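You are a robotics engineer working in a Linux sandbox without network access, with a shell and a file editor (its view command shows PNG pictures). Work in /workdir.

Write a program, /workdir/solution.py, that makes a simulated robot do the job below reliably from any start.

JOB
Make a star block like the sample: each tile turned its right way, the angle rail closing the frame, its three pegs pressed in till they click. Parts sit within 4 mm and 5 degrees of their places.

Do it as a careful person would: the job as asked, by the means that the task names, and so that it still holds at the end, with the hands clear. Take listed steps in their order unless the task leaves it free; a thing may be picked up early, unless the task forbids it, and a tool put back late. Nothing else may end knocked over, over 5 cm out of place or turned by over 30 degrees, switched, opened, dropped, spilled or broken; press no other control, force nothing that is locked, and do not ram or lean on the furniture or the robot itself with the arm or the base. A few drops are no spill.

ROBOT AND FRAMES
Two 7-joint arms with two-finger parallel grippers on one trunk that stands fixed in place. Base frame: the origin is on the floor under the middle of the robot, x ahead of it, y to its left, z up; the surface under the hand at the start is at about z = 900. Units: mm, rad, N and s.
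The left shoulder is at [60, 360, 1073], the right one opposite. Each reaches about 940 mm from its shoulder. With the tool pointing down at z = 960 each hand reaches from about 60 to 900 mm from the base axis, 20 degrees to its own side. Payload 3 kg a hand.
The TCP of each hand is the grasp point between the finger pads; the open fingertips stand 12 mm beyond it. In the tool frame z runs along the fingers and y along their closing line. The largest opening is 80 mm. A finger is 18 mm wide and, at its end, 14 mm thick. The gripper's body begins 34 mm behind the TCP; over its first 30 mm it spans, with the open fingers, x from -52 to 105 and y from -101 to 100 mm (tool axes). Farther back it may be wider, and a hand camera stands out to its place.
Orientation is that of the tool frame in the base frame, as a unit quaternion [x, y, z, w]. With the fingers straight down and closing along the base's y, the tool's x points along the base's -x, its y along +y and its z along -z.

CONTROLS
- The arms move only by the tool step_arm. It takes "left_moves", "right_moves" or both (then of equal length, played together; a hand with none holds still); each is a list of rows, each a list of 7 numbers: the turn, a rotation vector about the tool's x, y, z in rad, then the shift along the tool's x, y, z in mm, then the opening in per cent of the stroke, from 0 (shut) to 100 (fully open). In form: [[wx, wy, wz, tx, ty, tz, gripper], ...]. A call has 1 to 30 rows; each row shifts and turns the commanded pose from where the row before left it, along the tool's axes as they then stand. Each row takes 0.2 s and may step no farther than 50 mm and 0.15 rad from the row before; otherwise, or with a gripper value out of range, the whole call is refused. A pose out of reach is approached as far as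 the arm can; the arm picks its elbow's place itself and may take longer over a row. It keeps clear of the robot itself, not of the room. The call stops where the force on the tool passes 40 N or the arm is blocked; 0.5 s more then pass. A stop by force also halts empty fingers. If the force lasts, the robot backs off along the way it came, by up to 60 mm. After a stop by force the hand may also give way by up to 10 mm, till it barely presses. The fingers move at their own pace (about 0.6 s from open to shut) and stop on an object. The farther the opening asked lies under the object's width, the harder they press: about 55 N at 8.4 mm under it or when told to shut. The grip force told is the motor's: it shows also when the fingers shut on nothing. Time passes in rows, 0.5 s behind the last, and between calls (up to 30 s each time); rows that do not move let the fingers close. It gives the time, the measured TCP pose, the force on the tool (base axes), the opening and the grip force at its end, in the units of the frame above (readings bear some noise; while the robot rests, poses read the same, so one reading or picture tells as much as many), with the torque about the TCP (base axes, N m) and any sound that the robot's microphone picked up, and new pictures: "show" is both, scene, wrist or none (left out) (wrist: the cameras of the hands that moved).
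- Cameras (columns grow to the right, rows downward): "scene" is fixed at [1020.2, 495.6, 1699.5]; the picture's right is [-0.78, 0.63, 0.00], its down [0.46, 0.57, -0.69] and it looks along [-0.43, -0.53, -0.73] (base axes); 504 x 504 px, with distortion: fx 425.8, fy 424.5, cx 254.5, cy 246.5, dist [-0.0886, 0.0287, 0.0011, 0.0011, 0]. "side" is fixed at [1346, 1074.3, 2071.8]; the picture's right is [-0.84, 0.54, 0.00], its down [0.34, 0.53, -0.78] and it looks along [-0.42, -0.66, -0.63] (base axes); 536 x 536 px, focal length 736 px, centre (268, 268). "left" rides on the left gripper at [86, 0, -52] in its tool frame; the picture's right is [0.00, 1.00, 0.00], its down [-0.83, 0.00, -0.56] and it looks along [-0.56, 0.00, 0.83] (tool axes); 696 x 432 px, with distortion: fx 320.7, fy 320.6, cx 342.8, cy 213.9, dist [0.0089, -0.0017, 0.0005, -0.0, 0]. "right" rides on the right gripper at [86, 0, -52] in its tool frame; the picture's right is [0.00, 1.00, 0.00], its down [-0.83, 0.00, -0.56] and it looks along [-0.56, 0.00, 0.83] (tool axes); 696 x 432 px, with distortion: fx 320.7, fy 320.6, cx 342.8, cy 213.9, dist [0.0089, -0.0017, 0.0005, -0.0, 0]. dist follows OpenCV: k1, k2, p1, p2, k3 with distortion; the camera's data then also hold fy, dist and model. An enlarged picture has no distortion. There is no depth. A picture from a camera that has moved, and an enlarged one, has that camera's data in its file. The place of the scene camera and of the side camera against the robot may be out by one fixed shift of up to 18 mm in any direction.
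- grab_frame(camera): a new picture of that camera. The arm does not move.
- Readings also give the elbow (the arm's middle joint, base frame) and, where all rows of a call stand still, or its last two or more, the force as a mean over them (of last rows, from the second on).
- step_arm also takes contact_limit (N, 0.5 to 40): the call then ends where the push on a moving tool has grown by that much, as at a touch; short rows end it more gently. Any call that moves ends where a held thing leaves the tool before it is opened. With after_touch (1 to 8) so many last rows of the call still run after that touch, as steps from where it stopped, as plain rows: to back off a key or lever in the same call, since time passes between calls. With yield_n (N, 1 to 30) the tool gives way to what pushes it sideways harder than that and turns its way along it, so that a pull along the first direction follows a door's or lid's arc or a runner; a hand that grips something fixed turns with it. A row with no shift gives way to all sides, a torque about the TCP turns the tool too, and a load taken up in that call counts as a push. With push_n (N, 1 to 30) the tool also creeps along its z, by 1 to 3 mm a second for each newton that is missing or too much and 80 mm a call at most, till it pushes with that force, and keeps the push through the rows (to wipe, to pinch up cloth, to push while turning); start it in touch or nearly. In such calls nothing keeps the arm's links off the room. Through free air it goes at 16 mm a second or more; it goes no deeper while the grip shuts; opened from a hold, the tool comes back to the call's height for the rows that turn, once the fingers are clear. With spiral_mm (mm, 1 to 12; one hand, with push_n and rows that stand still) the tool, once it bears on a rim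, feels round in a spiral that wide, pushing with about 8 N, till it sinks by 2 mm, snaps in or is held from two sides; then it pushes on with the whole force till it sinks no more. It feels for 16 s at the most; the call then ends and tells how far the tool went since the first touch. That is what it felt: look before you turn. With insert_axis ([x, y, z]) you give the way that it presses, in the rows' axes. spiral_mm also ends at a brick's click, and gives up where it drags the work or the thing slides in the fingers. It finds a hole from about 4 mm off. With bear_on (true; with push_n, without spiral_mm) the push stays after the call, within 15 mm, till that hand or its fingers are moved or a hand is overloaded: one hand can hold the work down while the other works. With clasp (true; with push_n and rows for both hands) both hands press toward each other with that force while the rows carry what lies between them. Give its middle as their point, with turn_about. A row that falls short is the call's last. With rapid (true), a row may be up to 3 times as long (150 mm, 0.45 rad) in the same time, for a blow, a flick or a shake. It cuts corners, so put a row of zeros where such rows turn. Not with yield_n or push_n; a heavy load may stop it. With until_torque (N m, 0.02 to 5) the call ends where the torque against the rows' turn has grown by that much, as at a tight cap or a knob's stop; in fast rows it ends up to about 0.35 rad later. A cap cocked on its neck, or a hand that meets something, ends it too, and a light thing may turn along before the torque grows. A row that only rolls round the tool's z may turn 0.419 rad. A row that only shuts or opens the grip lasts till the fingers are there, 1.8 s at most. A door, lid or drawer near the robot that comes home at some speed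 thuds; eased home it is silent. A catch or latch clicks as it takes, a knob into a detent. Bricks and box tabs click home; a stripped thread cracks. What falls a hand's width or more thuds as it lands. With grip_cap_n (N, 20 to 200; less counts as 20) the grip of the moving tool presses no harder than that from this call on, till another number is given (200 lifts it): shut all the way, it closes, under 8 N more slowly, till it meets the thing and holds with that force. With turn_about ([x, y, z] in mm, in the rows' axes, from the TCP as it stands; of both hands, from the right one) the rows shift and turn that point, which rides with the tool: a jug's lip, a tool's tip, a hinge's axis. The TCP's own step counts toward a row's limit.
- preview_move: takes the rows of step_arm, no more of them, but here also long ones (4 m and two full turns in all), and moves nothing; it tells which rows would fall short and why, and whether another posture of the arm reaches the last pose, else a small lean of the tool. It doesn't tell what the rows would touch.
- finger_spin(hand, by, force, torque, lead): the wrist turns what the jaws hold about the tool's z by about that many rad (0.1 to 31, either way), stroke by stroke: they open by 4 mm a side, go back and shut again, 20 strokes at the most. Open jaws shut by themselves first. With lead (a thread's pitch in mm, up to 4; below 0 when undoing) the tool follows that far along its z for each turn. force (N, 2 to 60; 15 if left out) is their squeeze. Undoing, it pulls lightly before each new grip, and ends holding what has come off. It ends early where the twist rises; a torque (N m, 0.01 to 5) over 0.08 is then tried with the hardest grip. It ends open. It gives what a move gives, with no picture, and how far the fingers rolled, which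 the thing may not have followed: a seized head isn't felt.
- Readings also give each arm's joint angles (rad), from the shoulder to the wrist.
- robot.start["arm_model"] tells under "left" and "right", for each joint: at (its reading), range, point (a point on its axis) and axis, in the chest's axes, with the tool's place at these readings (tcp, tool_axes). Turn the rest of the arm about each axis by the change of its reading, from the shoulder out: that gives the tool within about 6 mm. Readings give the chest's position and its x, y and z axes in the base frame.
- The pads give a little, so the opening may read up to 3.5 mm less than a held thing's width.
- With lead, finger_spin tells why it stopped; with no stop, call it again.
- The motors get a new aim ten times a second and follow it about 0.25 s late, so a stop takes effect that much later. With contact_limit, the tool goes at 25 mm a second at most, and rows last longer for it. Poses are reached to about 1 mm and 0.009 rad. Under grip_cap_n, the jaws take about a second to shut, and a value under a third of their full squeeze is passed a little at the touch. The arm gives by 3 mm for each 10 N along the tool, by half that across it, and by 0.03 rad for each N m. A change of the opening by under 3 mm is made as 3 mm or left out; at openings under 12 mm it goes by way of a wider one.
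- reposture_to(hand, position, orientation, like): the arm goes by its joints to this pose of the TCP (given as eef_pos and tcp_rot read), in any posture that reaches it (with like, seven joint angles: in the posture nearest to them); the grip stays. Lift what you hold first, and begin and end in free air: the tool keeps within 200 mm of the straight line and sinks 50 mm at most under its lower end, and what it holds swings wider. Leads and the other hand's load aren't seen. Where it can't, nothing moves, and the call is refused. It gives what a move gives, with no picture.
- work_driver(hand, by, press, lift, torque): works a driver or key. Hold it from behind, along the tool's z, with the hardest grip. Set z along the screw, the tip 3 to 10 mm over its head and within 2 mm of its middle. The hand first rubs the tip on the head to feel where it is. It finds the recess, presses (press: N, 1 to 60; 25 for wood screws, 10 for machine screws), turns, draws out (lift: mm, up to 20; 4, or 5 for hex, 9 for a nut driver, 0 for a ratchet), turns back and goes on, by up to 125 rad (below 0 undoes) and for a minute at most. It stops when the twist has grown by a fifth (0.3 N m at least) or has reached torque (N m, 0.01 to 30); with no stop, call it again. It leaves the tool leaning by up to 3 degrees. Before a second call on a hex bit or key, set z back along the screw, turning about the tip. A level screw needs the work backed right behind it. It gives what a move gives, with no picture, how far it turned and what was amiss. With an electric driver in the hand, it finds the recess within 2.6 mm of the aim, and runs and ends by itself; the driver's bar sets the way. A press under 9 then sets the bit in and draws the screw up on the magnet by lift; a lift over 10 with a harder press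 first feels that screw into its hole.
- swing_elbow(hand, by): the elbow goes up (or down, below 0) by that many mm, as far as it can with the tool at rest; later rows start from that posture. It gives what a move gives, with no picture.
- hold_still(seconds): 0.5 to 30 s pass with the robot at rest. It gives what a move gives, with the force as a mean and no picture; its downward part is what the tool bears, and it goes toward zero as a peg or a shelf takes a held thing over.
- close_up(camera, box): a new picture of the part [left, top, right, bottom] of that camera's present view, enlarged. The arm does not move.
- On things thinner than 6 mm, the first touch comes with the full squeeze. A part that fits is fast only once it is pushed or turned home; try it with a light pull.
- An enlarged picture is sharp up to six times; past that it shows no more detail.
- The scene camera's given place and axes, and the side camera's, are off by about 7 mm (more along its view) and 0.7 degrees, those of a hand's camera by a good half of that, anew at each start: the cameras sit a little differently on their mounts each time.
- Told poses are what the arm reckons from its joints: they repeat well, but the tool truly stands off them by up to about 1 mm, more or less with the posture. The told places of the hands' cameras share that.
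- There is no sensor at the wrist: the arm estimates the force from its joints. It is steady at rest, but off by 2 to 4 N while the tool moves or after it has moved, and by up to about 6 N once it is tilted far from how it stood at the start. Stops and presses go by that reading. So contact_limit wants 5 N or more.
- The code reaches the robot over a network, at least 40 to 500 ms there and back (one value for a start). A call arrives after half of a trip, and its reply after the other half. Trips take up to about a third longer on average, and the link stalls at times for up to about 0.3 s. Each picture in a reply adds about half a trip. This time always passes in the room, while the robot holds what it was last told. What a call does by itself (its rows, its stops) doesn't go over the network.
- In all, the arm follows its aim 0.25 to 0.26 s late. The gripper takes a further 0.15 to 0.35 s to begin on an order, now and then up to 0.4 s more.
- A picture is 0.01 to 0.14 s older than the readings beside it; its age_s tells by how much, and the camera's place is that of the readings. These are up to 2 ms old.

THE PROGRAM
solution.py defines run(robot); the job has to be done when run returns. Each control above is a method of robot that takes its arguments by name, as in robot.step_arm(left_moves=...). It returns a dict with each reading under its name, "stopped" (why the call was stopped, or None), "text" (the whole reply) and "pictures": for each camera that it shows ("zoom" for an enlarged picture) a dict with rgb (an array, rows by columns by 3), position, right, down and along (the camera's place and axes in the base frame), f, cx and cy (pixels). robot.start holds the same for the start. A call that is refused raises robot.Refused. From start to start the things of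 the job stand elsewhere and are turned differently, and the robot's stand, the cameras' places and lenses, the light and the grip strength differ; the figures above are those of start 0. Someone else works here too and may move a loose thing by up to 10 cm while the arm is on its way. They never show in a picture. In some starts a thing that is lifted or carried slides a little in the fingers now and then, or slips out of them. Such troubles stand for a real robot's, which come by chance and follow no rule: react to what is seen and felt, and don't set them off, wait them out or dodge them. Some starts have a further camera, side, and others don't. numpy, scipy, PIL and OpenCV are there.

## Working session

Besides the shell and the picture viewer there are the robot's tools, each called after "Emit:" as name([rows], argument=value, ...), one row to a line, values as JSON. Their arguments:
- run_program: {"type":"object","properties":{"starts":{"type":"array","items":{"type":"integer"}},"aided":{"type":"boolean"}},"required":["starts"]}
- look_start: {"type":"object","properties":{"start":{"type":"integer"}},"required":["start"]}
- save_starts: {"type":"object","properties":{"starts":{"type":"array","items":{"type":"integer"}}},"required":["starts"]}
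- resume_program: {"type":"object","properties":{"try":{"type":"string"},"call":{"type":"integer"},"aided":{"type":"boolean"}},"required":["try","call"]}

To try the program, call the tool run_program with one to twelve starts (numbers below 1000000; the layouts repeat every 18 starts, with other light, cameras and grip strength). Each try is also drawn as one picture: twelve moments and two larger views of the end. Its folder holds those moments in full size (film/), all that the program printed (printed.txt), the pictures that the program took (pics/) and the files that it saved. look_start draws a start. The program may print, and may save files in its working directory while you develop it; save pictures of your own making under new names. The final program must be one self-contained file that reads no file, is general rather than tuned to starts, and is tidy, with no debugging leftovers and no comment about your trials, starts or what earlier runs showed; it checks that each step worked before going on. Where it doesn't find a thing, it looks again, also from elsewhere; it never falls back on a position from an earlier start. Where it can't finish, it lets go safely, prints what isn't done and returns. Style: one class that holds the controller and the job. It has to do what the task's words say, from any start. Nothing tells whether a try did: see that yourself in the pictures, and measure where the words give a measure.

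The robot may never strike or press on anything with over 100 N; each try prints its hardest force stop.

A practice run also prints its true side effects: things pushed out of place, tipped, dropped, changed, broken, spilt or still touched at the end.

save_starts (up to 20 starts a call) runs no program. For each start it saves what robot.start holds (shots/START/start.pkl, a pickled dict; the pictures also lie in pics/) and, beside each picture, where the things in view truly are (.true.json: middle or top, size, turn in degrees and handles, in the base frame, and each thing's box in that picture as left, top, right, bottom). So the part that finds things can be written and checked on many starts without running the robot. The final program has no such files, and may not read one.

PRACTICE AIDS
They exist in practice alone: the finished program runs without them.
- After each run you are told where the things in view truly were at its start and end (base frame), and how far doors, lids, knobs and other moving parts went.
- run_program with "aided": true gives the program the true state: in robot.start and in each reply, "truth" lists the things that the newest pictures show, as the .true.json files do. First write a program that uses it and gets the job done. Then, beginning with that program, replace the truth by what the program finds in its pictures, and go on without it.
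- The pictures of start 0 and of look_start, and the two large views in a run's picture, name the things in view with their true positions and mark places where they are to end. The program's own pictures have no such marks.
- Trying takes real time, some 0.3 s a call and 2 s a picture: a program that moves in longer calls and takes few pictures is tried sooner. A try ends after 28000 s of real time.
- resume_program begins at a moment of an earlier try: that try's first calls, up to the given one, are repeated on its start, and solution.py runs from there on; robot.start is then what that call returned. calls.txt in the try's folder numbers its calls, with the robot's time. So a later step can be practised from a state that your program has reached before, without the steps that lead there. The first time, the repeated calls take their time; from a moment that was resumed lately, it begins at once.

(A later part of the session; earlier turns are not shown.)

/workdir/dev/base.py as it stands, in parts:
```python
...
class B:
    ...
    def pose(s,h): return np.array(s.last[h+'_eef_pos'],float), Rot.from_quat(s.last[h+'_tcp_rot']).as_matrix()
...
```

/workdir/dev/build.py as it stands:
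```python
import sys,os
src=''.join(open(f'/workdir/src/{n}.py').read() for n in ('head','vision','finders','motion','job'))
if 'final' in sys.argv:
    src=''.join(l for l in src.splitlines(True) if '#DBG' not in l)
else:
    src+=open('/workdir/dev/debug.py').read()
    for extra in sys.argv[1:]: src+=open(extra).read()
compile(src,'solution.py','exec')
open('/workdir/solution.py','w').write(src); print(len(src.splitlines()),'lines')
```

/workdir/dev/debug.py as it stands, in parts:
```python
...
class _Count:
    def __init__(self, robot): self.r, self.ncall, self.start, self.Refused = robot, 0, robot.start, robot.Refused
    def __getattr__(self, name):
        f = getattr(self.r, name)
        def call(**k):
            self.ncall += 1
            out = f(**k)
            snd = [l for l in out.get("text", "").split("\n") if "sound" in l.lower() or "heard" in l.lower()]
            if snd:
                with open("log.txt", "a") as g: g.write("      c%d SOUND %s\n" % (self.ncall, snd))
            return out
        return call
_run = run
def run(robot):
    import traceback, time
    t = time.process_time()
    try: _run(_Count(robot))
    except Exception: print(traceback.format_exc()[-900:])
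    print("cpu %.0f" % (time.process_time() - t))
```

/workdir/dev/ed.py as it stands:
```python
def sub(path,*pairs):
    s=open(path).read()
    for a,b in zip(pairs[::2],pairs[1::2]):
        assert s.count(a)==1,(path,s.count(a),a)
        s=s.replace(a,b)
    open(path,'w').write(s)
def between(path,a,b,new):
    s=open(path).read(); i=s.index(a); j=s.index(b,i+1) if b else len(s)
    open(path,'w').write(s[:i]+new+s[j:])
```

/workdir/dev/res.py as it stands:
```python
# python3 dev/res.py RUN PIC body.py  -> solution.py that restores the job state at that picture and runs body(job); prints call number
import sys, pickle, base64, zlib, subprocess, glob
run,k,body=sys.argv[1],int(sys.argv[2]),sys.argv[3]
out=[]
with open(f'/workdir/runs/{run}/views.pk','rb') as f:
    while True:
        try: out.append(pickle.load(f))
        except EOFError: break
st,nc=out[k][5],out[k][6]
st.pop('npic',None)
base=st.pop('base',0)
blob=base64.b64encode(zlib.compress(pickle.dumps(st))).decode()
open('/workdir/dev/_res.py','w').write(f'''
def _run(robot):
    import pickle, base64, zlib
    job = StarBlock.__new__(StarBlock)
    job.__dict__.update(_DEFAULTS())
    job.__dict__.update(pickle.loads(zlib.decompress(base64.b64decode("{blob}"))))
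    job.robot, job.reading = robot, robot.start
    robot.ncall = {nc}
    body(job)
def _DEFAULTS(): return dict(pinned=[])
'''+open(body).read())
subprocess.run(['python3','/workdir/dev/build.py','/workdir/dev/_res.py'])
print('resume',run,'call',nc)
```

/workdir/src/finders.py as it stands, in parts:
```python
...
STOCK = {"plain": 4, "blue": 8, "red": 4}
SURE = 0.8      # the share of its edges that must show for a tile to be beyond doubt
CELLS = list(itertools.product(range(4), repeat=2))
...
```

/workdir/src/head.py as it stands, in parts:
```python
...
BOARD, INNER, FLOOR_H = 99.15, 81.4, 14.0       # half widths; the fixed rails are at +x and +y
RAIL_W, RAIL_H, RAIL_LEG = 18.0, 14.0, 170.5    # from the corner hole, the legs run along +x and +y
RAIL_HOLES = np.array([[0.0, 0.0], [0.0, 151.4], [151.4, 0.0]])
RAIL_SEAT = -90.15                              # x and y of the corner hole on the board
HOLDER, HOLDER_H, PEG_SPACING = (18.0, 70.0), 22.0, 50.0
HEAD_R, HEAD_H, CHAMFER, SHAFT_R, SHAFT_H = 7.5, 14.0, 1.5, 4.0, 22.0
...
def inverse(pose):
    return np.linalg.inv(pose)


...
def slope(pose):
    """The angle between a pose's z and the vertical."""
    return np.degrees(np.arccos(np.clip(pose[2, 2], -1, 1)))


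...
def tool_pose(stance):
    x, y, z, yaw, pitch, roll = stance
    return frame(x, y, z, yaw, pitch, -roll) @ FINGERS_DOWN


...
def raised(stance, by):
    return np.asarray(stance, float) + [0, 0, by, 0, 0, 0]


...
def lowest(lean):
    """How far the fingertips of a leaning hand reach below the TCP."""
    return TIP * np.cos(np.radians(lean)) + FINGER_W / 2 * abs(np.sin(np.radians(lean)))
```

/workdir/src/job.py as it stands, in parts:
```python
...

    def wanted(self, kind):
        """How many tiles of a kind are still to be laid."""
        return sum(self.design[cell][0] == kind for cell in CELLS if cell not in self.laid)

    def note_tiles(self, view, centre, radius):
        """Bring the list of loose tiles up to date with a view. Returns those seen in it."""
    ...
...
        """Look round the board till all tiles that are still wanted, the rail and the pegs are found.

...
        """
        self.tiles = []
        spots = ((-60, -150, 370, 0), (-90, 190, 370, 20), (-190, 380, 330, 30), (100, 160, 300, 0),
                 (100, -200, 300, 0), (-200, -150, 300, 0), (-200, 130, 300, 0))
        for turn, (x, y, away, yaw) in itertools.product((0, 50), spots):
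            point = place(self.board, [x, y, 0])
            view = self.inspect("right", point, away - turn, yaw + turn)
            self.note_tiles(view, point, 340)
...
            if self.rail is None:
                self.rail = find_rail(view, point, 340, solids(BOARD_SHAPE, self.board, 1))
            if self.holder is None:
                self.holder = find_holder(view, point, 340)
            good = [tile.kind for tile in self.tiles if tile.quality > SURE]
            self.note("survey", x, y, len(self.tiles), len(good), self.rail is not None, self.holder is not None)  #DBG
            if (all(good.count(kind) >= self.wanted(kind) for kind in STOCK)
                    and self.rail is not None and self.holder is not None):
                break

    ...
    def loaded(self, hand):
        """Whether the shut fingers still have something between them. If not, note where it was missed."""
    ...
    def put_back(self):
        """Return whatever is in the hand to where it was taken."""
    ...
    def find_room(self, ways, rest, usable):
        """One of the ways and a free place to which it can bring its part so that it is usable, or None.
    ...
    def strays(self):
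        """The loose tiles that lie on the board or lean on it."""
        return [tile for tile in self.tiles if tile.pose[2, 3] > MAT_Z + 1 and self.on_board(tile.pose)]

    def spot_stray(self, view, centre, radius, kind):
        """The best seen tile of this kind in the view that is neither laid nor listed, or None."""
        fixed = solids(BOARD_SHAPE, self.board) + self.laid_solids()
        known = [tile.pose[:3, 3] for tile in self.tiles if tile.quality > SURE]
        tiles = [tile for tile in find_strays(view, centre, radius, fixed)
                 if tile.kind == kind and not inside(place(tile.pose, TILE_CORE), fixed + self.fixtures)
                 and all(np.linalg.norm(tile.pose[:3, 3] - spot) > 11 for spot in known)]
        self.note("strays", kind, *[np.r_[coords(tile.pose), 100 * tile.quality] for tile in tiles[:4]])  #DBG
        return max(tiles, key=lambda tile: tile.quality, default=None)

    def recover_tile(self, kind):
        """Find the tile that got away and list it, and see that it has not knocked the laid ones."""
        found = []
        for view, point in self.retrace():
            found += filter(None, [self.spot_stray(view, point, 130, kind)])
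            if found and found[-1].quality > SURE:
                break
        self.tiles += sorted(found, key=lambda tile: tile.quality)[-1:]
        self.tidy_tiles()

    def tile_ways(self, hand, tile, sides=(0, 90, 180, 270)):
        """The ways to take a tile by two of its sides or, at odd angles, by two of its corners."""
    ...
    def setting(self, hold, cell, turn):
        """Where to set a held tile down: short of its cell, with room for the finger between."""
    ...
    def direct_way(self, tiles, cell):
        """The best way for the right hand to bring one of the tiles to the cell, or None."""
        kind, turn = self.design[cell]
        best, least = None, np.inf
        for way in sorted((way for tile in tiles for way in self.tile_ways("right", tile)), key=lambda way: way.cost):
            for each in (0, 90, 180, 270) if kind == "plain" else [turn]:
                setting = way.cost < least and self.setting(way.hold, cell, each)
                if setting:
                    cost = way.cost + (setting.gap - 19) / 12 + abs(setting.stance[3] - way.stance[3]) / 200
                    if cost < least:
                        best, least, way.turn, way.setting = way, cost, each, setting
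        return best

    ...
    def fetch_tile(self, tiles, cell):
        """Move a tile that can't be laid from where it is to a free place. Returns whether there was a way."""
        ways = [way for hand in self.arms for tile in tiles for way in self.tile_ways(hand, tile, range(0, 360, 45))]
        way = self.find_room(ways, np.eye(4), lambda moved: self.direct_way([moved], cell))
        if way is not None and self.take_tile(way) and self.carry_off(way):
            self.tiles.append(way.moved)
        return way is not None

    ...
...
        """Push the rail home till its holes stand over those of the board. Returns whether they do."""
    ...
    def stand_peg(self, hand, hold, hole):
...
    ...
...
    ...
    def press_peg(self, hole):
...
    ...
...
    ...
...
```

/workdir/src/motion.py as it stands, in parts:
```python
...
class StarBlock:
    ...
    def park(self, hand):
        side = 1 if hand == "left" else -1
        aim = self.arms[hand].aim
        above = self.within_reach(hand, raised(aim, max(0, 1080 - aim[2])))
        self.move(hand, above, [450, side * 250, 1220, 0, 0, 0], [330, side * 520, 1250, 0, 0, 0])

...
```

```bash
            if pose is not None and not self.sits(cell, pose, 2.5, 4):
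                self.note("tidy", cell, *self.misfit(cell, pose))  #DBG
                del self.laid[cell]
                if not self.seat(cell, pose):
                    self.laid[cell], self.lost = pose, None

    def bring_tile(self, way, cell):
        """Carry the held tile to the board and push it into its cell. Returns whether it sits there."""
        hold, setting = way.hold, way.setting
        for _ in range(2):
            self.travel("right", self.within_reach("right", raised(setting.stance, 30)))
            hold = self.check_hold("right", body_of(way.part.kind), hold)
            if hold is None:
                return False
            setting = self.setting(hold, cell, way.turn) or setting
            if self.set_down("right", setting.stance, 44, 4 * setting.aside):
                self.push_tile(setting.pose, cell, setting.axis)
                return self.seat(cell, cell_pose(cell, way.turn))
            if not self.loaded("right"):
                return False
        self.put_back()
        return False

    def slides_home(self, tile, cell):
        """Whether a stray lies flat on the board, turned about right, where pushes can bring it to the cell."""
        pose = inverse(self.board) @ tile.pose
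        short, askew = self.misfit(cell, pose)
        return (abs(pose[2, 3] - FLOOR_H) < 1 and slope(pose) < 1 and abs(askew) < 25
                and short.min() > -3 and short.max() < 90)

    def lay(self, cell):
        kind, surveys = self.design[cell][0], 0
        for _ in range(16):
            if self.lost is not None:
                self.recover_tile(kind)
            strays = [tile for tile in self.strays() if tile.kind == kind]
            if strays and self.slides_home(strays[0], cell):
                self.tiles = [other for other in self.tiles if other is not strays[0]]
                if self.seat(cell, inverse(self.board) @ strays[0].pose):
                    return
                continue
            tiles = [tile for tile in self.tiles if tile.kind == kind]
            tiles = strays or [tile for tile in tiles if tile.quality > SURE] or tiles
            way = self.direct_way(tiles, cell)
            if way is not None:
                if self.take_tile(way) and self.bring_tile(way, cell):
                    return
            elif not self.fetch_tile(tiles, cell) and not any(map(self.drag_tile, tiles)):
                if surveys == 2:
                    break
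                self.survey(kind)
                surveys += 1
        raise RuntimeError(f"I can't get a {kind} tile into row {cell[0] + 1}, column {cell[1] + 1}")

    # ------------------------------------------------------------ the rail

    def rail_way(self):
        """The best way to take the rail by a leg and set it down beside the tiles, or None."""
        ways = []
        for axis, along, side, lean in itertools.product((0, 1), (42, 32, 56), (0, 180), LEANS):
            ahead, aside = np.eye(3)[axis], np.eye(3)[1 - axis]
            hold = frame(*along * aside, 90 * (1 - axis) + side) @ tool_pose([0, 0, 3.5 + lowest(lean), 0, lean, 0])
            way = self.way_to("right", SimpleNamespace(pose=self.rail), hold, RAIL_W,
                              abs(lean) / 4 + abs(along - 42) / 8 + axis)
            if way is not None:
                slant = frame(*along * aside, 3 * (2 * axis - 1)) @ frame(*-along * aside)
                way.goal, way.aside = shifted(RAIL_HOME, -16.5 * ahead - 1.5 * aside) @ slant, aside
                way.landing = self.stance_for("right", self.board @ way.goal @ hold)
                if way.landing is not None and self.clearance(way.landing, 22, self.rail) > -1:
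                    way.cost += 5 * (abs(way.landing[3] - way.stance[3]) > 185)
                    ways.append(way)
        return min(ways, key=lambda way: way.cost, default=None)

    def bring_rail(self):
        """Carry the rail onto the board. Returns whether it was set down there."""
        way, known = self.rail_way(), self.rail
        if way is None or not self.approach(way, 110):
            self.rail = None
            return False
        dropped = slope(known) > 0.1 or known[2, 3] > MAT_Z + 0.1
        self.rail = find_rail(self.look("right"), known[:3, 3], 200, self.parts(known), [known], dropped)
        self.note("rail", way.stance, self.rail is not None and coords(inverse(known) @ self.rail))  #DBG
        if self.rail is None or np.abs(coords(inverse(known) @ self.rail)).max() > 10:
            self.lost = known[:3, 3] if self.rail is None and dropped else None
            return False
        pose, hold, self.rail = self.rail, way.hold, None
        if not self.grasp(way, pose):
            return False
        for _ in range(2):
            self.travel("right", self.within_reach("right", raised(way.landing, 30)), floor=self.arms["right"].aim[2])
            hold = self.check_hold("right", RAIL_SHAPE, hold)
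            if hold is None:
                return False
            landing = stance_of(self.board @ way.goal @ hold, way.landing[3])
            if self.set_down("right", landing, 22, 2.5 * self.board[:3, :3] @ way.aside):
                self.rail = self.board @ way.goal
                return True
            if not self.loaded("right"):
                return False
        self.put_back()
        return False

    def rail_short(self, rail):
        """How far each hole of a rail at this pose is short of the board's hole, along the board's x and y."""
        holes = RAIL_HOLES @ np.eye(2, 3)
        return (place(RAIL_HOME, holes) - place(inverse(self.board) @ rail, holes))[:, :2]

    def push_rail(self, axis, along):
        """Push a leg till the finger meets the board's side below it, so that the two are flush."""
        point, flank = np.array([along, along, FLOOR_H - 5]), np.zeros((2, 3))
        point[axis] = 0.5 - BOARD
        flank[:, axis], flank[:, 1 - axis] = -RAIL_W / 2, along - RAIL_SEAT + np.array([-12, 12])
        nearest = min(place(inverse(self.board) @ self.rail, flank)[:, axis].min(), -BOARD)
        self.push(place(self.board, point), self.board[:3, axis], point[axis] - nearest + 6, self.rail)

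    def seat_rail(self, slack=0.0):
        """Push the rail home till its holes stand over those of the board. Returns whether they do."""
        for attempt in range(10):
            view = self.view_board(solids(RAIL_SHAPE, self.board @ RAIL_HOME, 1))
            last, home = coords(inverse(self.board) @ self.rail), coords(RAIL_HOME)
            last[[2, 4, 5]] = home[[2, 4, 5]]
            guesses = [self.board @ frame(*last + (home - last) * share) for share in (1, 0.66, 0.33, 0)]
            found = best_fit(view, RAIL_SHAPE, guesses, [6, 6, 0, 3, 0, 0], self.parts(self.rail))
            found = fit(view, RAIL_SHAPE, found.pose, [3, 3, 0, 1.5, 0, 0], self.parts(self.rail))
            short, allowed = self.rail_short(found.pose), slack + 0.07 * attempt
            self.note("  rail seat", found.quality, short)  #DBG
            if found.quality < 0.6:
                return False
            self.rail = found.pose
            if short.max() < 0.9 + allowed and short.min() > -1.3 - allowed:
                return True
            self.use("right")
            legs = [(short[[0, 1 + axis], axis], axis) for axis in (0, 1)]
            (corner, end), axis = max(legs, key=lambda leg: leg[0].max())
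            self.push_rail(axis, -48 if min(corner, end) > 0.5 * max(corner, end) else 55 if end > corner else -75)
        return False

    def recover_rail(self):
        """Find the rail where it was dropped or else wherever it lies on the mat."""
        for view, point in self.retrace() if self.lost is not None else ():
            self.rail = find_rail(self.look(self.hand), point, 260, self.parts(), [self.board @ RAIL_HOME], True)
            self.note("dropped rail", self.rail is not None and coords(self.rail))  #DBG
            if self.rail is not None:
                return
        self.survey()

    def close_frame(self):
        for _ in range(8):
            if self.rail is None:
                self.recover_rail()
            if self.rail is None:
                break
            self.tidy_tiles()
            short, height = self.rail_short(self.rail), place(self.rail, RAIL_HOLES @ np.eye(2, 3))[:, 2]
            near = short.min() > -15 and short.max() < 35 and np.abs(height - LEVELS[1]).max() < 6
            if near or self.bring_rail():
                if self.seat_rail():
                    return
                self.rail, self.lost = None, self.rail[:3, 3]
        raise RuntimeError("I can't close the frame with the rail")

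    # ------------------------------------------------------------ the pegs

    def peg_pose(self, hole, depth=SHAFT_H):
        """The pose of a peg whose tip is that deep in one of the rail's holes."""
        return self.rail @ frame(*RAIL_HOLES[hole], RAIL_H + PEG_H - depth)

    def pegs_in_holder(self):
        """Look at the holder, and for it if it is not where it was. Returns the pegs in it."""
        for _ in range(2):
            if self.holder is None:
                self.survey()
            if self.holder is None:
                break
            point = place(self.holder, [0, 0, HOLDER_H])
            view = self.inspect(self.hand, point, 210, radius=110)
            self.holder = find_holder(view, point, 120, [self.holder])
            if self.holder is not None:
                slots = [self.holder @ frame(0, k * PEG_SPACING, HOLDER_H + PEG_PROUD) for k in (-1, 0, 1)]
                blinds = solids(HOLDER_SHAPE, self.holder)
                return list(filter(None, (measure_peg(view, slot, [3, 3, 0, 0, 0, 0], blinds) for slot in slots)))
        return []

    def recover_peg(self):
        """Find the peg that got away and list it."""
        for view, point in self.retrace():
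            pegs = [peg for level in (ground_under(view, frame(*point), 60), LEVELS[2])
                    for peg in find_fallen_pegs(view, point, 130, level, self.parts())
                    if not inside(place(peg.pose, [0, 0, -HEAD_H / 2]), self.parts() + self.fixtures)]
            self.note("fallen", *[np.r_[coords(peg.pose), 100 * peg.quality] for peg in pegs])  #DBG
            pegs = sift(self.fallen + pegs, PEG_H)
            found, self.fallen = len(pegs) > len(self.fallen), pegs
            if found:
                return

    def peg_ways(self, hand, peg):
        """The ways to take a peg by its head so that it can be stood in a hole."""
        if slope(peg.pose) < 45:
            holds = [(frame(yaw=side) @ tool_pose([0, 0, lowest(lean) - HEAD_H, 0, lean, 0]), abs(lean + 2) - 2)
                     for lean in LEANS for side in range(0, 360, 30)]
        else:
            head = inverse(peg.pose) @ frame(*place(peg.pose, [0, 0, -HEAD_H / 2]), heading_of(peg.pose))
            holds = [(head @ tool_pose([-5, 0, lowest(lean) - HEAD_R + 2, side, lean, 0]), -abs(lean))
                     for side, lean in ((180, 50), (180, 45), (180, 40), (0, -30), (0, -25))]
        ways = (self.way_to(hand, peg, hold, 2 * HEAD_R, cost) for hold, cost in holds)
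        return list(filter(None, ways))

    def over_hole(self, hand, hold, hole, near_yaw):
        """The pose of a held peg at the hole's mouth, turned so that the arm gets it in, or None."""
        options = []
        for turn in range(0, 360, 15):
            pose = self.peg_pose(hole, 0) @ frame(yaw=turn)
            stance = self.stance_for(hand, pose @ hold)
            if (stance is not None and self.overreach(hand, raised(stance, 12)) < -5
                    and self.clearance(raised(stance, -RAIL_H - 4), 26) > 0.5):
                options.append((abs(stance[3] - near_yaw), turn, pose))
        return min(options)[2] if options else None

    def peg_way(self, pegs):
        """The best way to bring one of the pegs to one of the open holes, or None."""
        ways = [way for hand in self.arms for peg in pegs for way in self.peg_ways(hand, peg)]
        for way in ways:
            way.cost += 3 * (way.hand != self.hand) + abs(way.stance[3]) / 60
            way.cost += self.overreach("right", way.stance) / 200
        for hole in (2, 0, 1):
            for way in sorted(ways, key=lambda way: way.cost) if hole not in self.pinned else ():
                if self.over_hole(way.hand, way.hold, hole, 0) is not None:
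                    way.hole = hole
                    return way
        return None

    def take_peg(self, way):
        """Look at the peg from close by and pick it up. Returns whether it is in the hand."""
        pose, standing = way.part.pose, slope(way.part.pose) < 45
        self.fallen = [peg for peg in self.fallen if peg is not way.part]
        found = self.approach(way, 45 if standing else 70) and measure_peg(
            self.look(way.hand, place(pose, [0, 0, -HEAD_H]) + square(42)), pose,
            [4, 4, 0, 0, 0, 0] if standing else [0, 4, 4, 0, 0, 8], self.parts())
        self.note("peg", way.hand, way.stance, found and coords(inverse(pose) @ found.pose), *measure_peg.last)  #DBG
        if not found:
            self.lost = None if standing else pose[:3, 3]
        return bool(found) and self.grasp(way, found.pose)

    def fetch_peg(self, peg):
        """Move a fallen peg to where it can be taken by its head. Returns whether there was a way."""
        head, middle = (inverse(peg.pose) @ frame(*place(peg.pose, [0, 0, -depth]), heading_of(peg.pose))
                        for depth in (HEAD_H / 2, PEG_H / 2))
        ways = []
        for hand, side, lean, aside in itertools.product(self.arms, range(0, 360, 90), LEANS, (0, 4, -4)):
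            grip = tool_pose([aside, 0, lowest(lean) - HEAD_R + 2, 0, lean, 0])
            centre, width = (head, 2 * HEAD_R) if side % 180 == 0 else (middle, PEG_H)
            cost = abs(lean) / 4 + abs(aside) + width / 4
            ways.append(self.way_to(hand, peg, centre @ frame(yaw=side) @ grip, width, cost))
        way = self.find_room(filter(None, ways), PEG_AT_REST, lambda moved: self.peg_way([moved]))
        if way is not None and self.take_peg(way) and self.carry_off(way):
            self.lost = way.landing[:3]
        return way is not None

    def aim_peg(self, hand, hold, hole):
        """Touch the rail beside the hole with the held peg, and look at the two in one picture.

        Returns the hold as it truly is and the peg's pose at the hole's mouth, or None.
        """
        mouth = self.over_hole(hand, hold, hole, self.arms[hand].aim[3])
        if mouth is None:
            return None
        legs = [sign * self.rail[:3, axis] for axis, sign in ((0, 1), (1, 1), (2 - hole, -1))
                if hole + axis == 2 or (hole == 0 and sign > 0)]
        behind = min(legs, key=lambda leg: leg @ (mouth @ hold)[:3, 0])
        beside = self.stance_for(hand, mouth @ hold) + np.r_[10 * behind, 0, 0, 0]
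        near = np.linalg.norm(self.arms[hand].aim[:2] - beside[:2]) < 20
        self.travel(hand, raised(beside, 12), floor=beside[2] + (12 if near else 30))
        if self.loaded(hand):
            self.move(hand, raised(beside, -8), pace=3, contact_limit=7)
        if not self.loaded(hand):
            return None
        rim = mouth @ frame(z=-PEG_H)
        view = self.look(hand, place(rim, [*square(22), *square(22, 45)]))
        sight = view.eye - rim[:3, 3]
        if 20 < np.degrees(np.arcsin(sight[2] / np.linalg.norm(sight))) < 72:
            peg = measure_held_peg(view, hold, rim[2, 3])
            found = fit(view, HOLE_SHAPE, rim, [3, 3, 0, 0, 0, 0], solids(PEG_SHAPE, peg, 1))
            self.note("  aim", hole, *measure_held_peg.last, found.quality, found.count, (found.pose - rim)[:2, 3])  #DBG
            mouth = found.pose @ frame(z=PEG_H) if found.quality > 0.6 else mouth
        else:
            peg = view.tool @ inverse(hold)
            peg[2, 3] = mouth[2, 3]
        self.lift(hand, 5)
        return inverse(peg) @ view.tool, mouth

    def stand_peg(self, hand, hold, hole):
        """Lower the held peg into the hole and let go. Returns whether it did let go."""
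        arm = self.arms[hand]
        for _ in range(5):
            aimed = self.aim_peg(hand, hold, hole)
            if aimed is None:
                break
            (hold, mouth), before = aimed, hold
            if slope(before @ inverse(hold)) > 4:
                continue
            touch = stance_of(mouth @ hold, arm.aim[3])
            self.move(hand, raised(touch, 3))
            touch[:2] -= 0.7 * np.clip(self.position(hand)[:2] - touch[:2], -1, 1)
            if self.loaded(hand):
                self.move(hand, raised(touch, -RAIL_H), pace=3, contact_limit=12)
            self.note("  lower", stance_of(self.tool(hand), touch[3]) - touch, self.reading[hand + "_ft_force"])  #DBG
            if self.loaded(hand) and self.position(hand)[2] > touch[2] - 7:
                self.send(hand, [arm.aim] * 3, push_n=9, spiral_mm=6, insert_axis=(-hold[2, :3]).tolist())
                self.note("  spiral", stance_of(self.tool(hand), touch[3]) - touch, self.reading["stopped"])  #DBG
            if not self.loaded(hand):
                break
            if self.position(hand)[2] < touch[2] - 7:
                self.grip(hand, 26)
                self.lift(hand, 35)
                return True
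            self.lift(hand, 20)
        self.put_back()
        return False

    def peg_stands(self, hole):
        """Whether a peg is seen standing in the hole."""
        for yaw in (0, 70):
            view = self.inspect(self.hand, self.peg_pose(hole)[:3, 3], 170, yaw, 0, 45)
            for depth in (RAIL_H - 3, RAIL_H + 1, RAIL_H + 5, SHAFT_H):
                found = measure_peg(view, self.peg_pose(hole, depth), [2.5, 2.5, 0, 0, 0, 0], solids(RAIL_SHAPE, self.rail))
                self.note("  stands", depth, *measure_peg.last)  #DBG
                if found:
                    return True
        return False

    def press_peg(self, hole):
        """Press on the peg's head with the shut fingers. Returns whether it is home."""
        touch, clicks = self.pointing(self.peg_pose(hole)[:3, 3]), self.clicks
        if touch is None:
            return False
        hand, end = touch
        self.use(hand)
        for depth, force in ((15, 30), (24, 37)):
            self.travel(hand, raised(end, 22), floor=end[2] + 22, opening=0)
            self.move(hand, raised(end, -depth), pace=1.4, contact_limit=force)
            proud = self.position(hand)[2] - end[2]
            self.note("  press", hand, end, self.clicks - clicks, proud, self.reading[hand + "_ft_force"])  #DBG
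            self.move(hand, self.within_reach(hand, raised(end, 30)))
            if self.clicks > clicks:
                return True
        return abs(proud) < 1

    def pin_rail(self):
        for _ in range(16):
            if len(self.pinned) == len(RAIL_HOLES):
                return
            if self.lost is not None:
                self.recover_peg()
            way = self.peg_way(self.fallen)
            if way is None and any(map(self.fetch_peg, self.fallen)):
                continue
            way = way or self.peg_way(self.pegs_in_holder())
            if way is None:
                self.lost = place(self.board, [-150, -150, 0])
            elif self.take_peg(way):
                self.lift(way.hand, 20)
                if self.stand_peg(way.hand, way.hold, way.hole):
                    self.lost = self.position(way.hand)
                if self.peg_stands(way.hole):
                    if not self.press_peg(way.hole):
                        raise RuntimeError("a peg won't click home")
                    self.pinned, self.lost = [*self.pinned, way.hole], None
                if len(self.pinned) < 2:
                    self.seat_rail(0.5)
        raise RuntimeError("I can't get all pegs into the rail")

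    # ------------------------------------------------------------ the whole job

    def prepare(self):
        for _ in range(3):
            self.locate_board()
            self.fixtures = [(inverse(self.board), np.array([-165, -700, 0]), np.array([400, -342, 300]))]
            self.study_sample()
            if self.calibrate_camera("left", 0.7):
                return self.survey()
        raise RuntimeError("I can't calibrate the left camera")

    def verify(self):
        """Take a last look at the block."""
        self.use("right")
        view = self.view_board()
        poses = {cell: self.measure_laid(view, cell, pose) for cell, pose in self.laid.items()}
        rail = fit(view, RAIL_SHAPE, self.rail, [5, 5, 0, 2, 0, 0], self.parts(self.rail))
        self.note("verify", [np.nan if pose is None else self.misfit(cell, pose)[0].max() for cell, pose in poses.items()], rail.quality, self.rail_short(rail.pose))  #DBG
        if any(pose is not None and not self.sits(cell, pose, 4, 5) for cell, pose in poses.items()):
            raise RuntimeError("a tile has left its place")
        if np.abs(self.rail_short(rail.pose)).max() > 4:
            raise RuntimeError("the rail has left its place")

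    def work(self):
        self.prepare()
        for cell in CELLS:
            self.lay(cell)
        self.close_frame()
        self.pin_rail()
        self.verify()

    def finish(self):
        """Do the job as far as it goes and end with the hands empty and clear."""
        try:
            self.work()
            print("Done: the tiles are laid like the sample, the rail closes the frame and the pegs are home.")
        except (RuntimeError, self.robot.Refused) as trouble:
            print(f"Not done: {trouble}. {len(self.laid)} of 16 tiles are laid, {len(self.pinned)} of 3 pegs are in.")
            self.put_back()
        self.park(self.hand)


def run(robot):
    StarBlock(robot).finish()
E
python3 dev/e2.py && cat > dev/e3.py <<'E'
exec(open('dev/ed.py').read())
sub('src/job.py','''    def survey(self):
        """Look round the board till all tiles that are still wanted, the rail and the pegs are found."""
''','''    def survey(self, missing=None):
        """Look round the board till all tiles that are still wanted, the rail and the pegs are found.

        Tiles of the missing kind are also sought on top of other things.
        """
''','''            self.note_tiles(view, point, 340)
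''','''            self.note_tiles(view, point, 340)
            if missing and turn:
                self.tiles += filter(None, [self.spot_stray(view, point, 220, missing)])
''')
sub('src/head.py','''def listed(''','''def heading_of(peg):
    """The direction in which a lying peg's tip points."""
    return np.degrees(np.arctan2(-peg[1, 2], -peg[0, 2]))


def listed(''','''HOLE_SHAPE = ''','''PEG_AT_REST = frame(-PEG_H / 2, 0, HEAD_R + 0.5, 0, -84)
RAIL_HOME = frame(RAIL_SEAT, RAIL_SEAT, FLOOR_H)
HOLE_SHAPE = ''')
sub('src/finders.py','''TILE_CORNERS = square(TILE / 2, TILE_H)
''','''TILE_CORNERS = square(TILE / 2, TILE_H)
TILE_RIM = outline(rectangle(TILE / 2 - 1, TILE / 2 - 1), 4, 6)[:, 0]
TILE_CORE = np.r_[square(TILE / 4, TILE_H / 2), [(0, 0, TILE_H / 2)]]
FOOTPRINT = np.array(list(itertools.product(range(-30, 31, 10), range(-30, 31, 10), [8])))
''')
sub('src/job.py','''        arm, side = self.arms[hand], 1 if hand == "right" else -1
''','''        arm, side = self.arms[hand], 1 if hand == "right" else -1
''')
E
python3 dev/e3.py && python3 dev/build.py && python3 -m pyflakes solution.py 2>&1 | head
```

```text
1896 lines
python3.13: No module named pyflakes
```

```bash
cd /workdir && cat > dev/e4.py <<'E'
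exec(open('dev/ed.py').read())
sub('src/head.py','''RAIL_SEAT = -90.15''','''RAIL_RUNS = np.array([[(1, 0, 0), (0, 1, 0)], [(0, 1, 0), (0, -1, 0)], [(1, 0, 0), (-1, 0, 0)]])   # on from each hole
RAIL_SEAT = -90.15''')
sub('src/job.py','''        legs = [sign * self.rail[:3, axis] for axis, sign in ((0, 1), (1, 1), (2 - hole, -1))
                if hole + axis == 2 or (hole == 0 and sign > 0)]
        behind = min(legs, key=lambda leg: leg @ (mouth @ hold)[:3, 0])
''','''        behind = min(RAIL_RUNS[hole] @ self.rail[:3, :3].T, key=lambda run: run @ (mouth @ hold)[:3, 0])
''','abs(lean + 2) - 2)','abs(lean))','tool_pose([-5, 0, lowest','tool_pose([-6, 0, lowest','raised(stance, -RAIL_H - 4), 26','raised(stance, -RAIL_H), 26',
'''    def spot_stray(self, view, centre, radius, kind):
        """The best seen tile of this kind in the view that is neither laid nor listed, or None."""
''','''    def missing(self):
        """The kinds of which fewer tiles are known than are still to be laid."""
        known = [tile.kind for tile in self.tiles if tile.quality > SURE]
        wanted = [self.design[cell][0] for cell in CELLS if cell not in self.laid]
        return [kind for kind in STOCK if known.count(kind) < wanted.count(kind)]

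    def spot_stray(self, view, centre, radius):
        """The best seen tile of a missing kind in the view that is neither laid nor listed, or None."""
''','if tile.kind == kind and not inside','if tile.kind in self.missing() and not inside',
'self.note("strays", kind,','self.note("strays", self.missing(),',
'''    def recover_tile(self, kind):''','''    def recover_tile(self):''',
'self.spot_stray(view, point, 130, kind)','self.spot_stray(view, point, 130)',
'self.recover_tile(kind)','self.recover_tile()',
'''    def wanted(self, kind):
        """How many tiles of a kind are still to be laid."""
        return sum(self.design[cell][0] == kind for cell in CELLS if cell not in self.laid)

''','',
'''    def survey(self, missing=None):
        """Look round the board till all tiles that are still wanted, the rail and the pegs are found.

        Tiles of the missing kind are also sought on top of other things.
        """
''','''    def survey(self):
        """Look round the board till all tiles that are still wanted, the rail and the pegs are found."""
''','''            if missing and turn:
                self.tiles += filter(None, [self.spot_stray(view, point, 220, missing)])
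''','''            if turn and self.missing():
                self.tiles += filter(None, [self.spot_stray(view, point, 220)])
''','''            good = [tile.kind for tile in self.tiles if tile.quality > SURE]
''','','len(self.tiles), len(good), self.rail','len(self.tiles), self.missing(), self.rail',
'''            if (all(good.count(kind) >= self.wanted(kind) for kind in STOCK)
                    and self.rail is not None and self.holder is not None):
''','''            if not self.missing() and self.rail is not None and self.holder is not None:
''','self.survey(kind)','self.survey()',
'''        way = self.find_room(ways, np.eye(4), lambda moved: self.direct_way([moved], cell))
''','''        kind = self.design[cell][0]
        way = self.find_room(ways, np.eye(4), lambda moved: moved.kind != kind or self.direct_way([moved], cell))
''','''        best, least = None, np.inf
        for way in sorted((way for tile in tiles for way in self.tile_ways("right", tile)), key=lambda way: way.cost):
''','''        ways = [way for tile in tiles if tile.kind == kind for way in self.tile_ways("right", tile)]
        best, least = None, np.inf
        for way in sorted(ways, key=lambda way: way.cost):
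''','''            strays = [tile for tile in self.strays() if tile.kind == kind]
''','''            strays = self.strays()
''','''        return (abs(pose[2, 3] - FLOOR_H) < 1 and slope(pose) < 1 and abs(askew) < 25
                and short.min() > -3 and short.max() < 90)
''','''        return (tile.kind == self.design[cell][0] and abs(pose[2, 3] - FLOOR_H) < 1 and slope(pose) < 1
                and abs(askew) < 25 and short.min() > -3 and short.max() < 90)
''','''            if not self.loaded("right"):
                return False
        self.put_back()
        return False

    def slides_home''','''            if not self.loaded("right"):
                return False
        self.put_back()
        self.tiles.append(way.part)
        self.lost = setting.stance[:3]
        return False

    def slides_home''')
sub('dev/debug.py','''            self.ncall += 1
            out = f(**k)
''','''            self.ncall += 1
            out = _drop(self, f, k) if name == "step_arm" else f(**k)
            self.last = out
''','''_run = run
''','''DROP = {}
def _drop(self, f, k):
    key = "right_moves" if "right_moves" in k else "left_moves"
    hand, rows = key[:-6], k[key]
    last = getattr(self, "last", self.start)
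    width = last.get(hand + "_width", 80)
    if not hasattr(self, "rng"): self.rng = np.random.default_rng(int(abs(sum(self.start["left_eef_pos"]) * 1000)) + DROP.get("seed", 0))
    what = "tile" if width > 30 else "rail" if width > 15.5 else "peg"
    held = getattr(self, "shut", {}).get(hand) and width > 4 and all(r[6] == 0 for r in rows)
    self.shut = {**getattr(self, "shut", {}), hand: rows[-1][6] == 0}
    if held and what in DROP and DROP[what][1] > 0 and "push_n" not in k and len(rows) > 1:
        hits = np.flatnonzero(self.rng.random(len(rows)) < DROP[what][0])
        if len(hits):
            DROP[what][1] -= 1
            n = hits[0]
            rows = [list(r) for r in rows[:n + 3]]
            for r in rows[n:]: r[6] = min(100, (width + 9) / 0.8)
            self.ncall += 1
            f(**{**k, key: rows})
            out = dict(f(**{key: [[0, 0, 0, 0, 0, 0, 0]]}))
            out["stopped"] = "TEST DROP"
            with open("log.txt", "a") as g: g.write("      c%d TEST DROP %s row %d\\n" % (self.ncall, what, n))
            return out
    return f(**k)
_run = run
''')
sub('dev/res.py','dict(pinned=[])','dict(pinned=[], fallen=[], clicks=0, lost=None, origin=None)')
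E
python3 dev/e4.py && cat > dev/b2.py <<'E'
def body(job):
    hold=inverse(job.holder)@np.eye(4)
    hold=tool_pose([0,0,lowest(0)-HEAD_H,0,0,0])
    job.origin=SimpleNamespace(stance=np.array([482.2,127.5,937.3,10.4,0,0]),opening=30)
    job.stand_peg('right',hold,2)
    if job.peg_stands(2) and job.press_peg(2): job.pinned.append(2)
    job.seat_rail(0.5)
    job.pin_rail(); job.verify(); job.park(job.hand)
E
python3 dev/res.py 015_start3 80 dev/b2.py
```

```text
1939 lines
resume 015_start3 call 398
```

Emit:
resume_program(try="015_start3", call=398)

```text
start 3: the program ran to its end; ended at 695 s after 0 calls; force stops 0; side effects: sb peg2 is still touched; picture: runs/017_start3/film.png
truly, at the start (base frame, mm): tile board middle [665.0, -225.0, 917.0], turned -90.0 degrees; plain tile middle [473.0, -460.0, 908.0], turned -98.0 degrees; triangle tile middle [455.0, -170.0, 908.0], turned 65.0 degrees; triangle tile middle [794.0, -45.0, 911.0], turned 4.0 degrees; plain tile middle [476.0, -19.0, 908.0], turned -172.0 degrees; triangle tile middle [794.0, -446.0, 911.0], turned -90.0 degrees; triangle tile middle [646.0, -45.0, 911.0], turned 2.0 degrees; triangle tile middle [720.0, -45.0, 911.0], turned 91.0 degrees; triangle tile middle [460.0, -93.0, 908.0], turned -103.0 degrees; triangle tile middle [471.0, -239.0, 908.0], turned -11.0 degrees; triangle tile middle [572.0, -446.0, 911.0], turned -178.0 degrees; triangle tile middle [461.0, -401.0, 908.0], turned -84.0 degrees; triangle tile middle [450.0, 57.0, 908.0], turned -146.0 degrees; plain tile middle [646.0, -446.0, 911.0], turned 175.0 degrees; triangle tile middle [474.0, -333.0, 908.0], turned -170.0 degrees; triangle tile middle [720.0, -446.0, 911.0], turned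 -180.0 degrees
truly, at the end (base frame, mm): tile board middle [665.0, -225.0, 917.0], turned -90.0 degrees; plain tile middle [727.0, -284.0, 925.0], turned -90.0 degrees; triangle tile middle [727.0, -204.0, 925.0], turned 90.0 degrees; triangle tile middle [606.0, -204.0, 925.0], turned 0.0 degrees; plain tile middle [606.0, -164.0, 925.0], turned 180.0 degrees; triangle tile middle [605.0, -244.0, 925.0], turned -90.0 degrees; triangle tile middle [646.0, -204.0, 925.0], turned 0.0 degrees; triangle tile middle [645.0, -244.0, 925.0], turned 90.0 degrees; triangle tile middle [687.0, -164.0, 925.0], turned -90.0 degrees; triangle tile middle [686.0, -286.0, 925.0], turned 0.0 degrees; triangle tile middle [686.0, -244.0, 925.0], turned 180.0 degrees; triangle tile middle [687.0, -204.0, 925.0], turned -90.0 degrees; triangle tile middle [646.0, -286.0, 925.0], turned 90.0 degrees; plain tile middle [606.0, -285.0, 925.0], turned 180.0 degrees; triangle tile middle [646.0, -164.0, 925.0], turned 180.0 degrees; triangle tile middle [727.0, -244.0, 925.0], turned 180.0 degrees
ide, 12), floor=beside[2] + (12 if near else 30))
    ~~~~~~~~~~~^^^^^^^^^^^^^^^^^^^^^^^^^^^^^^^^^^^^^^^^^^^^^^^^^^^^^^^^^^^^^^^^^^
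  File "solution.py", line 940, in travel
    return self.move(hand, *way, **options) if way else None
           ~~~~~~~~~^^^^^^^^^^^^^^^^^^^^^^^
  File "solution.py", line 888, in move
    return self.send(hand, stances, **options)
           ~~~~~~~~~^^^^^^^^^^^^^^^^^^^^^^^^^^
  File "solution.py", line 863, in send
    self.reading = self.robot.step_arm(**{hand + "_moves": rows}, **options)
                   ~~~~~~~~~~~~~~~~~~~^^^^^^^^^^^^^^^^^^^^^^^^^^^^^^^^^^^^^^
  File "solution.py", line 1884, in call
    out = _drop(self, f, k) if name == "step_arm" else f(**k)
          ~~~~~^^^^^^^^^^^^
  File "solution.py", line 1896, in _drop
    width = last.get(hand + "_width", 80)
            ^^^^^^^^
AttributeError: 'function' object has no attribute 'get'

cpu 0
```

```bash
cd /workdir && cat runs/017_start3/log.txt | cut -c1-200
```

```text
cat: runs/017_start3/log.txt: No such file or directory
```

```bash
cd /workdir && python3 - <<'E'
exec(open('dev/ed.py').read())
sub('dev/debug.py','''    def __init__(self, robot): self.r, self.ncall, self.start, self.Refused = robot, 0, robot.start, robot.Refused
''','''    def __init__(self, robot):
        self.r, self.ncall, self.start, self.Refused = robot, 0, robot.start, robot.Refused
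        self.last, self.shut = robot.start, {}
        self.rng = np.random.default_rng(int(abs(sum(self.start["left_eef_pos"]) * 1000)) + DROP.get("seed", 0))
''','''    if not hasattr(self, "rng"): self.rng = np.random.default_rng(int(abs(sum(self.start["left_eef_pos"]) * 1000)) + DROP.get("seed", 0))
''','','format_exc()[-900:]','format_exc()[-600:]')
E
python3 dev/res.py 015_start3 80 dev/b2.py
```

```text
1941 lines
resume 015_start3 call 398
```

Emit:
resume_program(try="015_start3", call=398)

```text
start 3: the program ran to its end; ended at 808 s after 71 calls; force stops 0; side effects: none; picture: runs/018_start3/film.png
truly, at the start (base frame, mm): tile board middle [665.0, -225.0, 917.0], turned -90.0 degrees; plain tile middle [473.0, -460.0, 908.0], turned -98.0 degrees; triangle tile middle [455.0, -170.0, 908.0], turned 65.0 degrees; triangle tile middle [794.0, -45.0, 911.0], turned 4.0 degrees; plain tile middle [476.0, -19.0, 908.0], turned -172.0 degrees; triangle tile middle [794.0, -446.0, 911.0], turned -90.0 degrees; triangle tile middle [646.0, -45.0, 911.0], turned 2.0 degrees; triangle tile middle [720.0, -45.0, 911.0], turned 91.0 degrees; triangle tile middle [460.0, -93.0, 908.0], turned -103.0 degrees; triangle tile middle [471.0, -239.0, 908.0], turned -11.0 degrees; triangle tile middle [572.0, -446.0, 911.0], turned -178.0 degrees; triangle tile middle [461.0, -401.0, 908.0], turned -84.0 degrees; triangle tile middle [450.0, 57.0, 908.0], turned -146.0 degrees; plain tile middle [646.0, -446.0, 911.0], turned 175.0 degrees; triangle tile middle [474.0, -333.0, 908.0], turned -170.0 degrees; triangle tile middle [720.0, -446.0, 911.0], turned -180.0 degrees
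truly, at the end (base frame, mm): tile board middle [666.0, -225.0, 917.0], turned -90.0 degrees; plain tile middle [727.0, -284.0, 925.0], turned -90.0 degrees; triangle tile middle [727.0, -204.0, 925.0], turned 90.0 degrees; triangle tile middle [606.0, -204.0, 925.0], turned 0.0 degrees; plain tile middle [606.0, -164.0, 925.0], turned -180.0 degrees; triangle tile middle [606.0, -244.0, 925.0], turned -90.0 degrees; triangle tile middle [646.0, -204.0, 925.0], turned 0.0 degrees; triangle tile middle [646.0, -244.0, 925.0], turned 90.0 degrees; triangle tile middle [687.0, -164.0, 925.0], turned -90.0 degrees; triangle tile middle [687.0, -286.0, 925.0], turned 0.0 degrees; triangle tile middle [686.0, -244.0, 925.0], turned 180.0 degrees; triangle tile middle [687.0, -204.0, 925.0], turned -90.0 degrees; triangle tile middle [647.0, -286.0, 925.0], turned 90.0 degrees; plain tile middle [607.0, -285.0, 925.0], turned 180.0 degrees; triangle tile middle [647.0, -164.0, 925.0], turned 180.0 degrees; triangle tile middle [727.0, -244.0, 925.0], turned 180.0 degrees
cpu 3
```

```bash
cd /workdir && cat runs/018_start3/log.txt | cut -c1-200
```

```text
  698 p-1 c400 STOP right stopped in row 6 (right hand): the force on the tool changed by as muc [736.8 -315.6 957.3 14.9 0.0 0.0] [0.7 0.3 8.0 0.0 0.1 -0.1]
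  698 p0 c402   aim 2 0.75 [-1.0 0.4 0.1 -0.0 2.4 -0.2] 0.93 13 [0.3 0.6]
  703 p0 c405   lower [-0.3 0.5 -12.4 0.0 -0.4 -0.2] [1.1 1.7 1.2]
  707 p1 c409   stands 11.00 0.74 46 1.00
      c411 SOUND ['heard: snap']
  715 p1 c411 STOP right stopped in row 28 (right hand): the force on the tool changed by as mu [726.8 -315.6 942.3 0.0 0.0 0.0] [2.5 -1.5 15.1 -0.3 -0.5 -0.1]
  715 p1 c411   press right [726.8 -315.6 957.3 0.0 0.0 0.0] 1 0.10 [-2.3 -1.3 1.6]
  718 p2 c414 board 0.97 [0.2 0.3 -0.0]
  718 p2 c414   rail seat 0.75 [-0.6 0.8 -0.1 0.8 -0.6 0.3]
  723 p4 c418 peg right [473.6 174.2 937.3 10.4 0.0 0.0] [0.7 0.1 0.0 -0.0 0.0 0.0] 0.93 54 1.00
  728 p4 c421   grasp 33.00 False 13.60 52.70
  736 p4 c425 STOP right stopped in row 7 (right hand): the force on the tool changed by as muc [585.2 -315.2 957.3 14.8 0.0 0.0] [0.9 0.3 8.3 0.1 -0.1 0.1]
  737 p5 c427   aim 0 0.74 [1.9 0.4 -0.3 -0.0 -0.4 0.3] 0.94 15 [0.3 -0.1]
  741 p5 c430 STOP right stopped in row 4 (right hand): the force on the tool changed by as muc [574.1 -316.1 951.6 14.8 0.4 0.3] [-0.2 0.5 14.0 0.1 -0.1 -0.1]
  741 p5 c430   lower [-0.2 0.5 -0.0 0.1 -0.1 -0.1] [-2.2 -0.5 -1.0]
  747 p5 c432 STOP right stopped in row 3 (right hand): it sank and bears again, or is held fro [573.9 -315.6 965.6 14.9 0.4 0.2] [2.7 0.9 -15.0 -0.1 -0.1 0.0]
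  747 p5 c432   spiral [2.5 1.4 -15.0 -0.0 -0.2 -0.1] stopped in row 3 (right hand): it sank and bears again, or is held from two sides; the commanded pose is now the measured one
  751 p6 c437   stands 11.00 0.60 37 1.00
      c439 SOUND ['heard: snap']
  758 p6 c439 STOP right stopped in row 26 (right hand): the force on the tool changed by as mu [575.2 -315.2 942.3 0.0 0.0 0.0] [1.1 -0.0 14.9 -0.1 -0.1 0.1]
  758 p6 c439   press right [575.2 -315.2 957.3 0.0 0.0 0.0] 1 -0.10 [1.0 -0.2 1.8]
  765 p8 c444 peg right [465.1 220.9 937.3 10.4 0.0 0.0] [0.6 -0.0 0.0 0.0 0.0 0.0] 0.93 54 1.00
  769 p8 c447   grasp 33.00 False 13.60 52.60
  777 p8 c451 STOP right stopped in row 6 (right hand): the force on the tool changed by as muc [575.7 -153.8 957.3 14.8 0.0 0.0] [-0.7 -0.3 8.6 -0.0 0.1 -0.2]
  778 p9 c453   aim 1 0.76 [2.3 0.2 -0.6 0.0 -0.6 -0.6] 0.88 14 [0.3 0.5]
  781 p9 c456 STOP right stopped in row 5 (right hand): the force on the tool changed by as muc [574.0 -164.6 951.9 14.8 0.6 -0.6] [1.2 0.8 13.7 -0.0 0.1 0.1]
  781 p9 c456   lower [1.2 0.8 -0.3 -0.0 0.1 0.1] [-0.6 -0.6 -3.1]
  788 p9 c458 STOP right stopped in row 3 (right hand): it sank and bears again, or is held fro [575.0 -163.9 965.6 14.8 0.7 -0.6] [2.0 0.0 -16.4 -0.0 -0.4 -0.3]
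  788 p9 c458   spiral [3.0 0.7 -16.7 -0.0 -0.3 -0.2] stopped in row 3 (right hand): it sank and bears again, or is held from two sides; the commanded pose is now the measured one
  793 p10 c463   stands 11.00 0.45 28 1.00
  793 p10 c463   stands 15.00 0.74 43 1.00
      c465 SOUND ['heard: snap']
  800 p10 c465 STOP right stopped in row 26 (right hand): the force on the tool changed by as mu [575.6 -163.8 942.3 0.0 0.0 0.0] [0.2 0.9 15.1 0.1 0.1 -0.0]
  800 p10 c465   press right [575.6 -163.8 957.3 0.0 0.0 0.0] 1 0.10 [-1.9 -1.9 0.2]
  803 p11 c468 board 0.97 [0.0 -0.2 0.0]
  803 p11 c468 verify [0.0 -0.2 0.1 -0.1 -0.0 -0.2 -0.1 1.1 -0.1 -0.2 0.5 0.9 0.0 -0.1 0.2 0.1] 0.71 [-0.9 0.4 -0.3 0.4 -0.9 -0.2]
```

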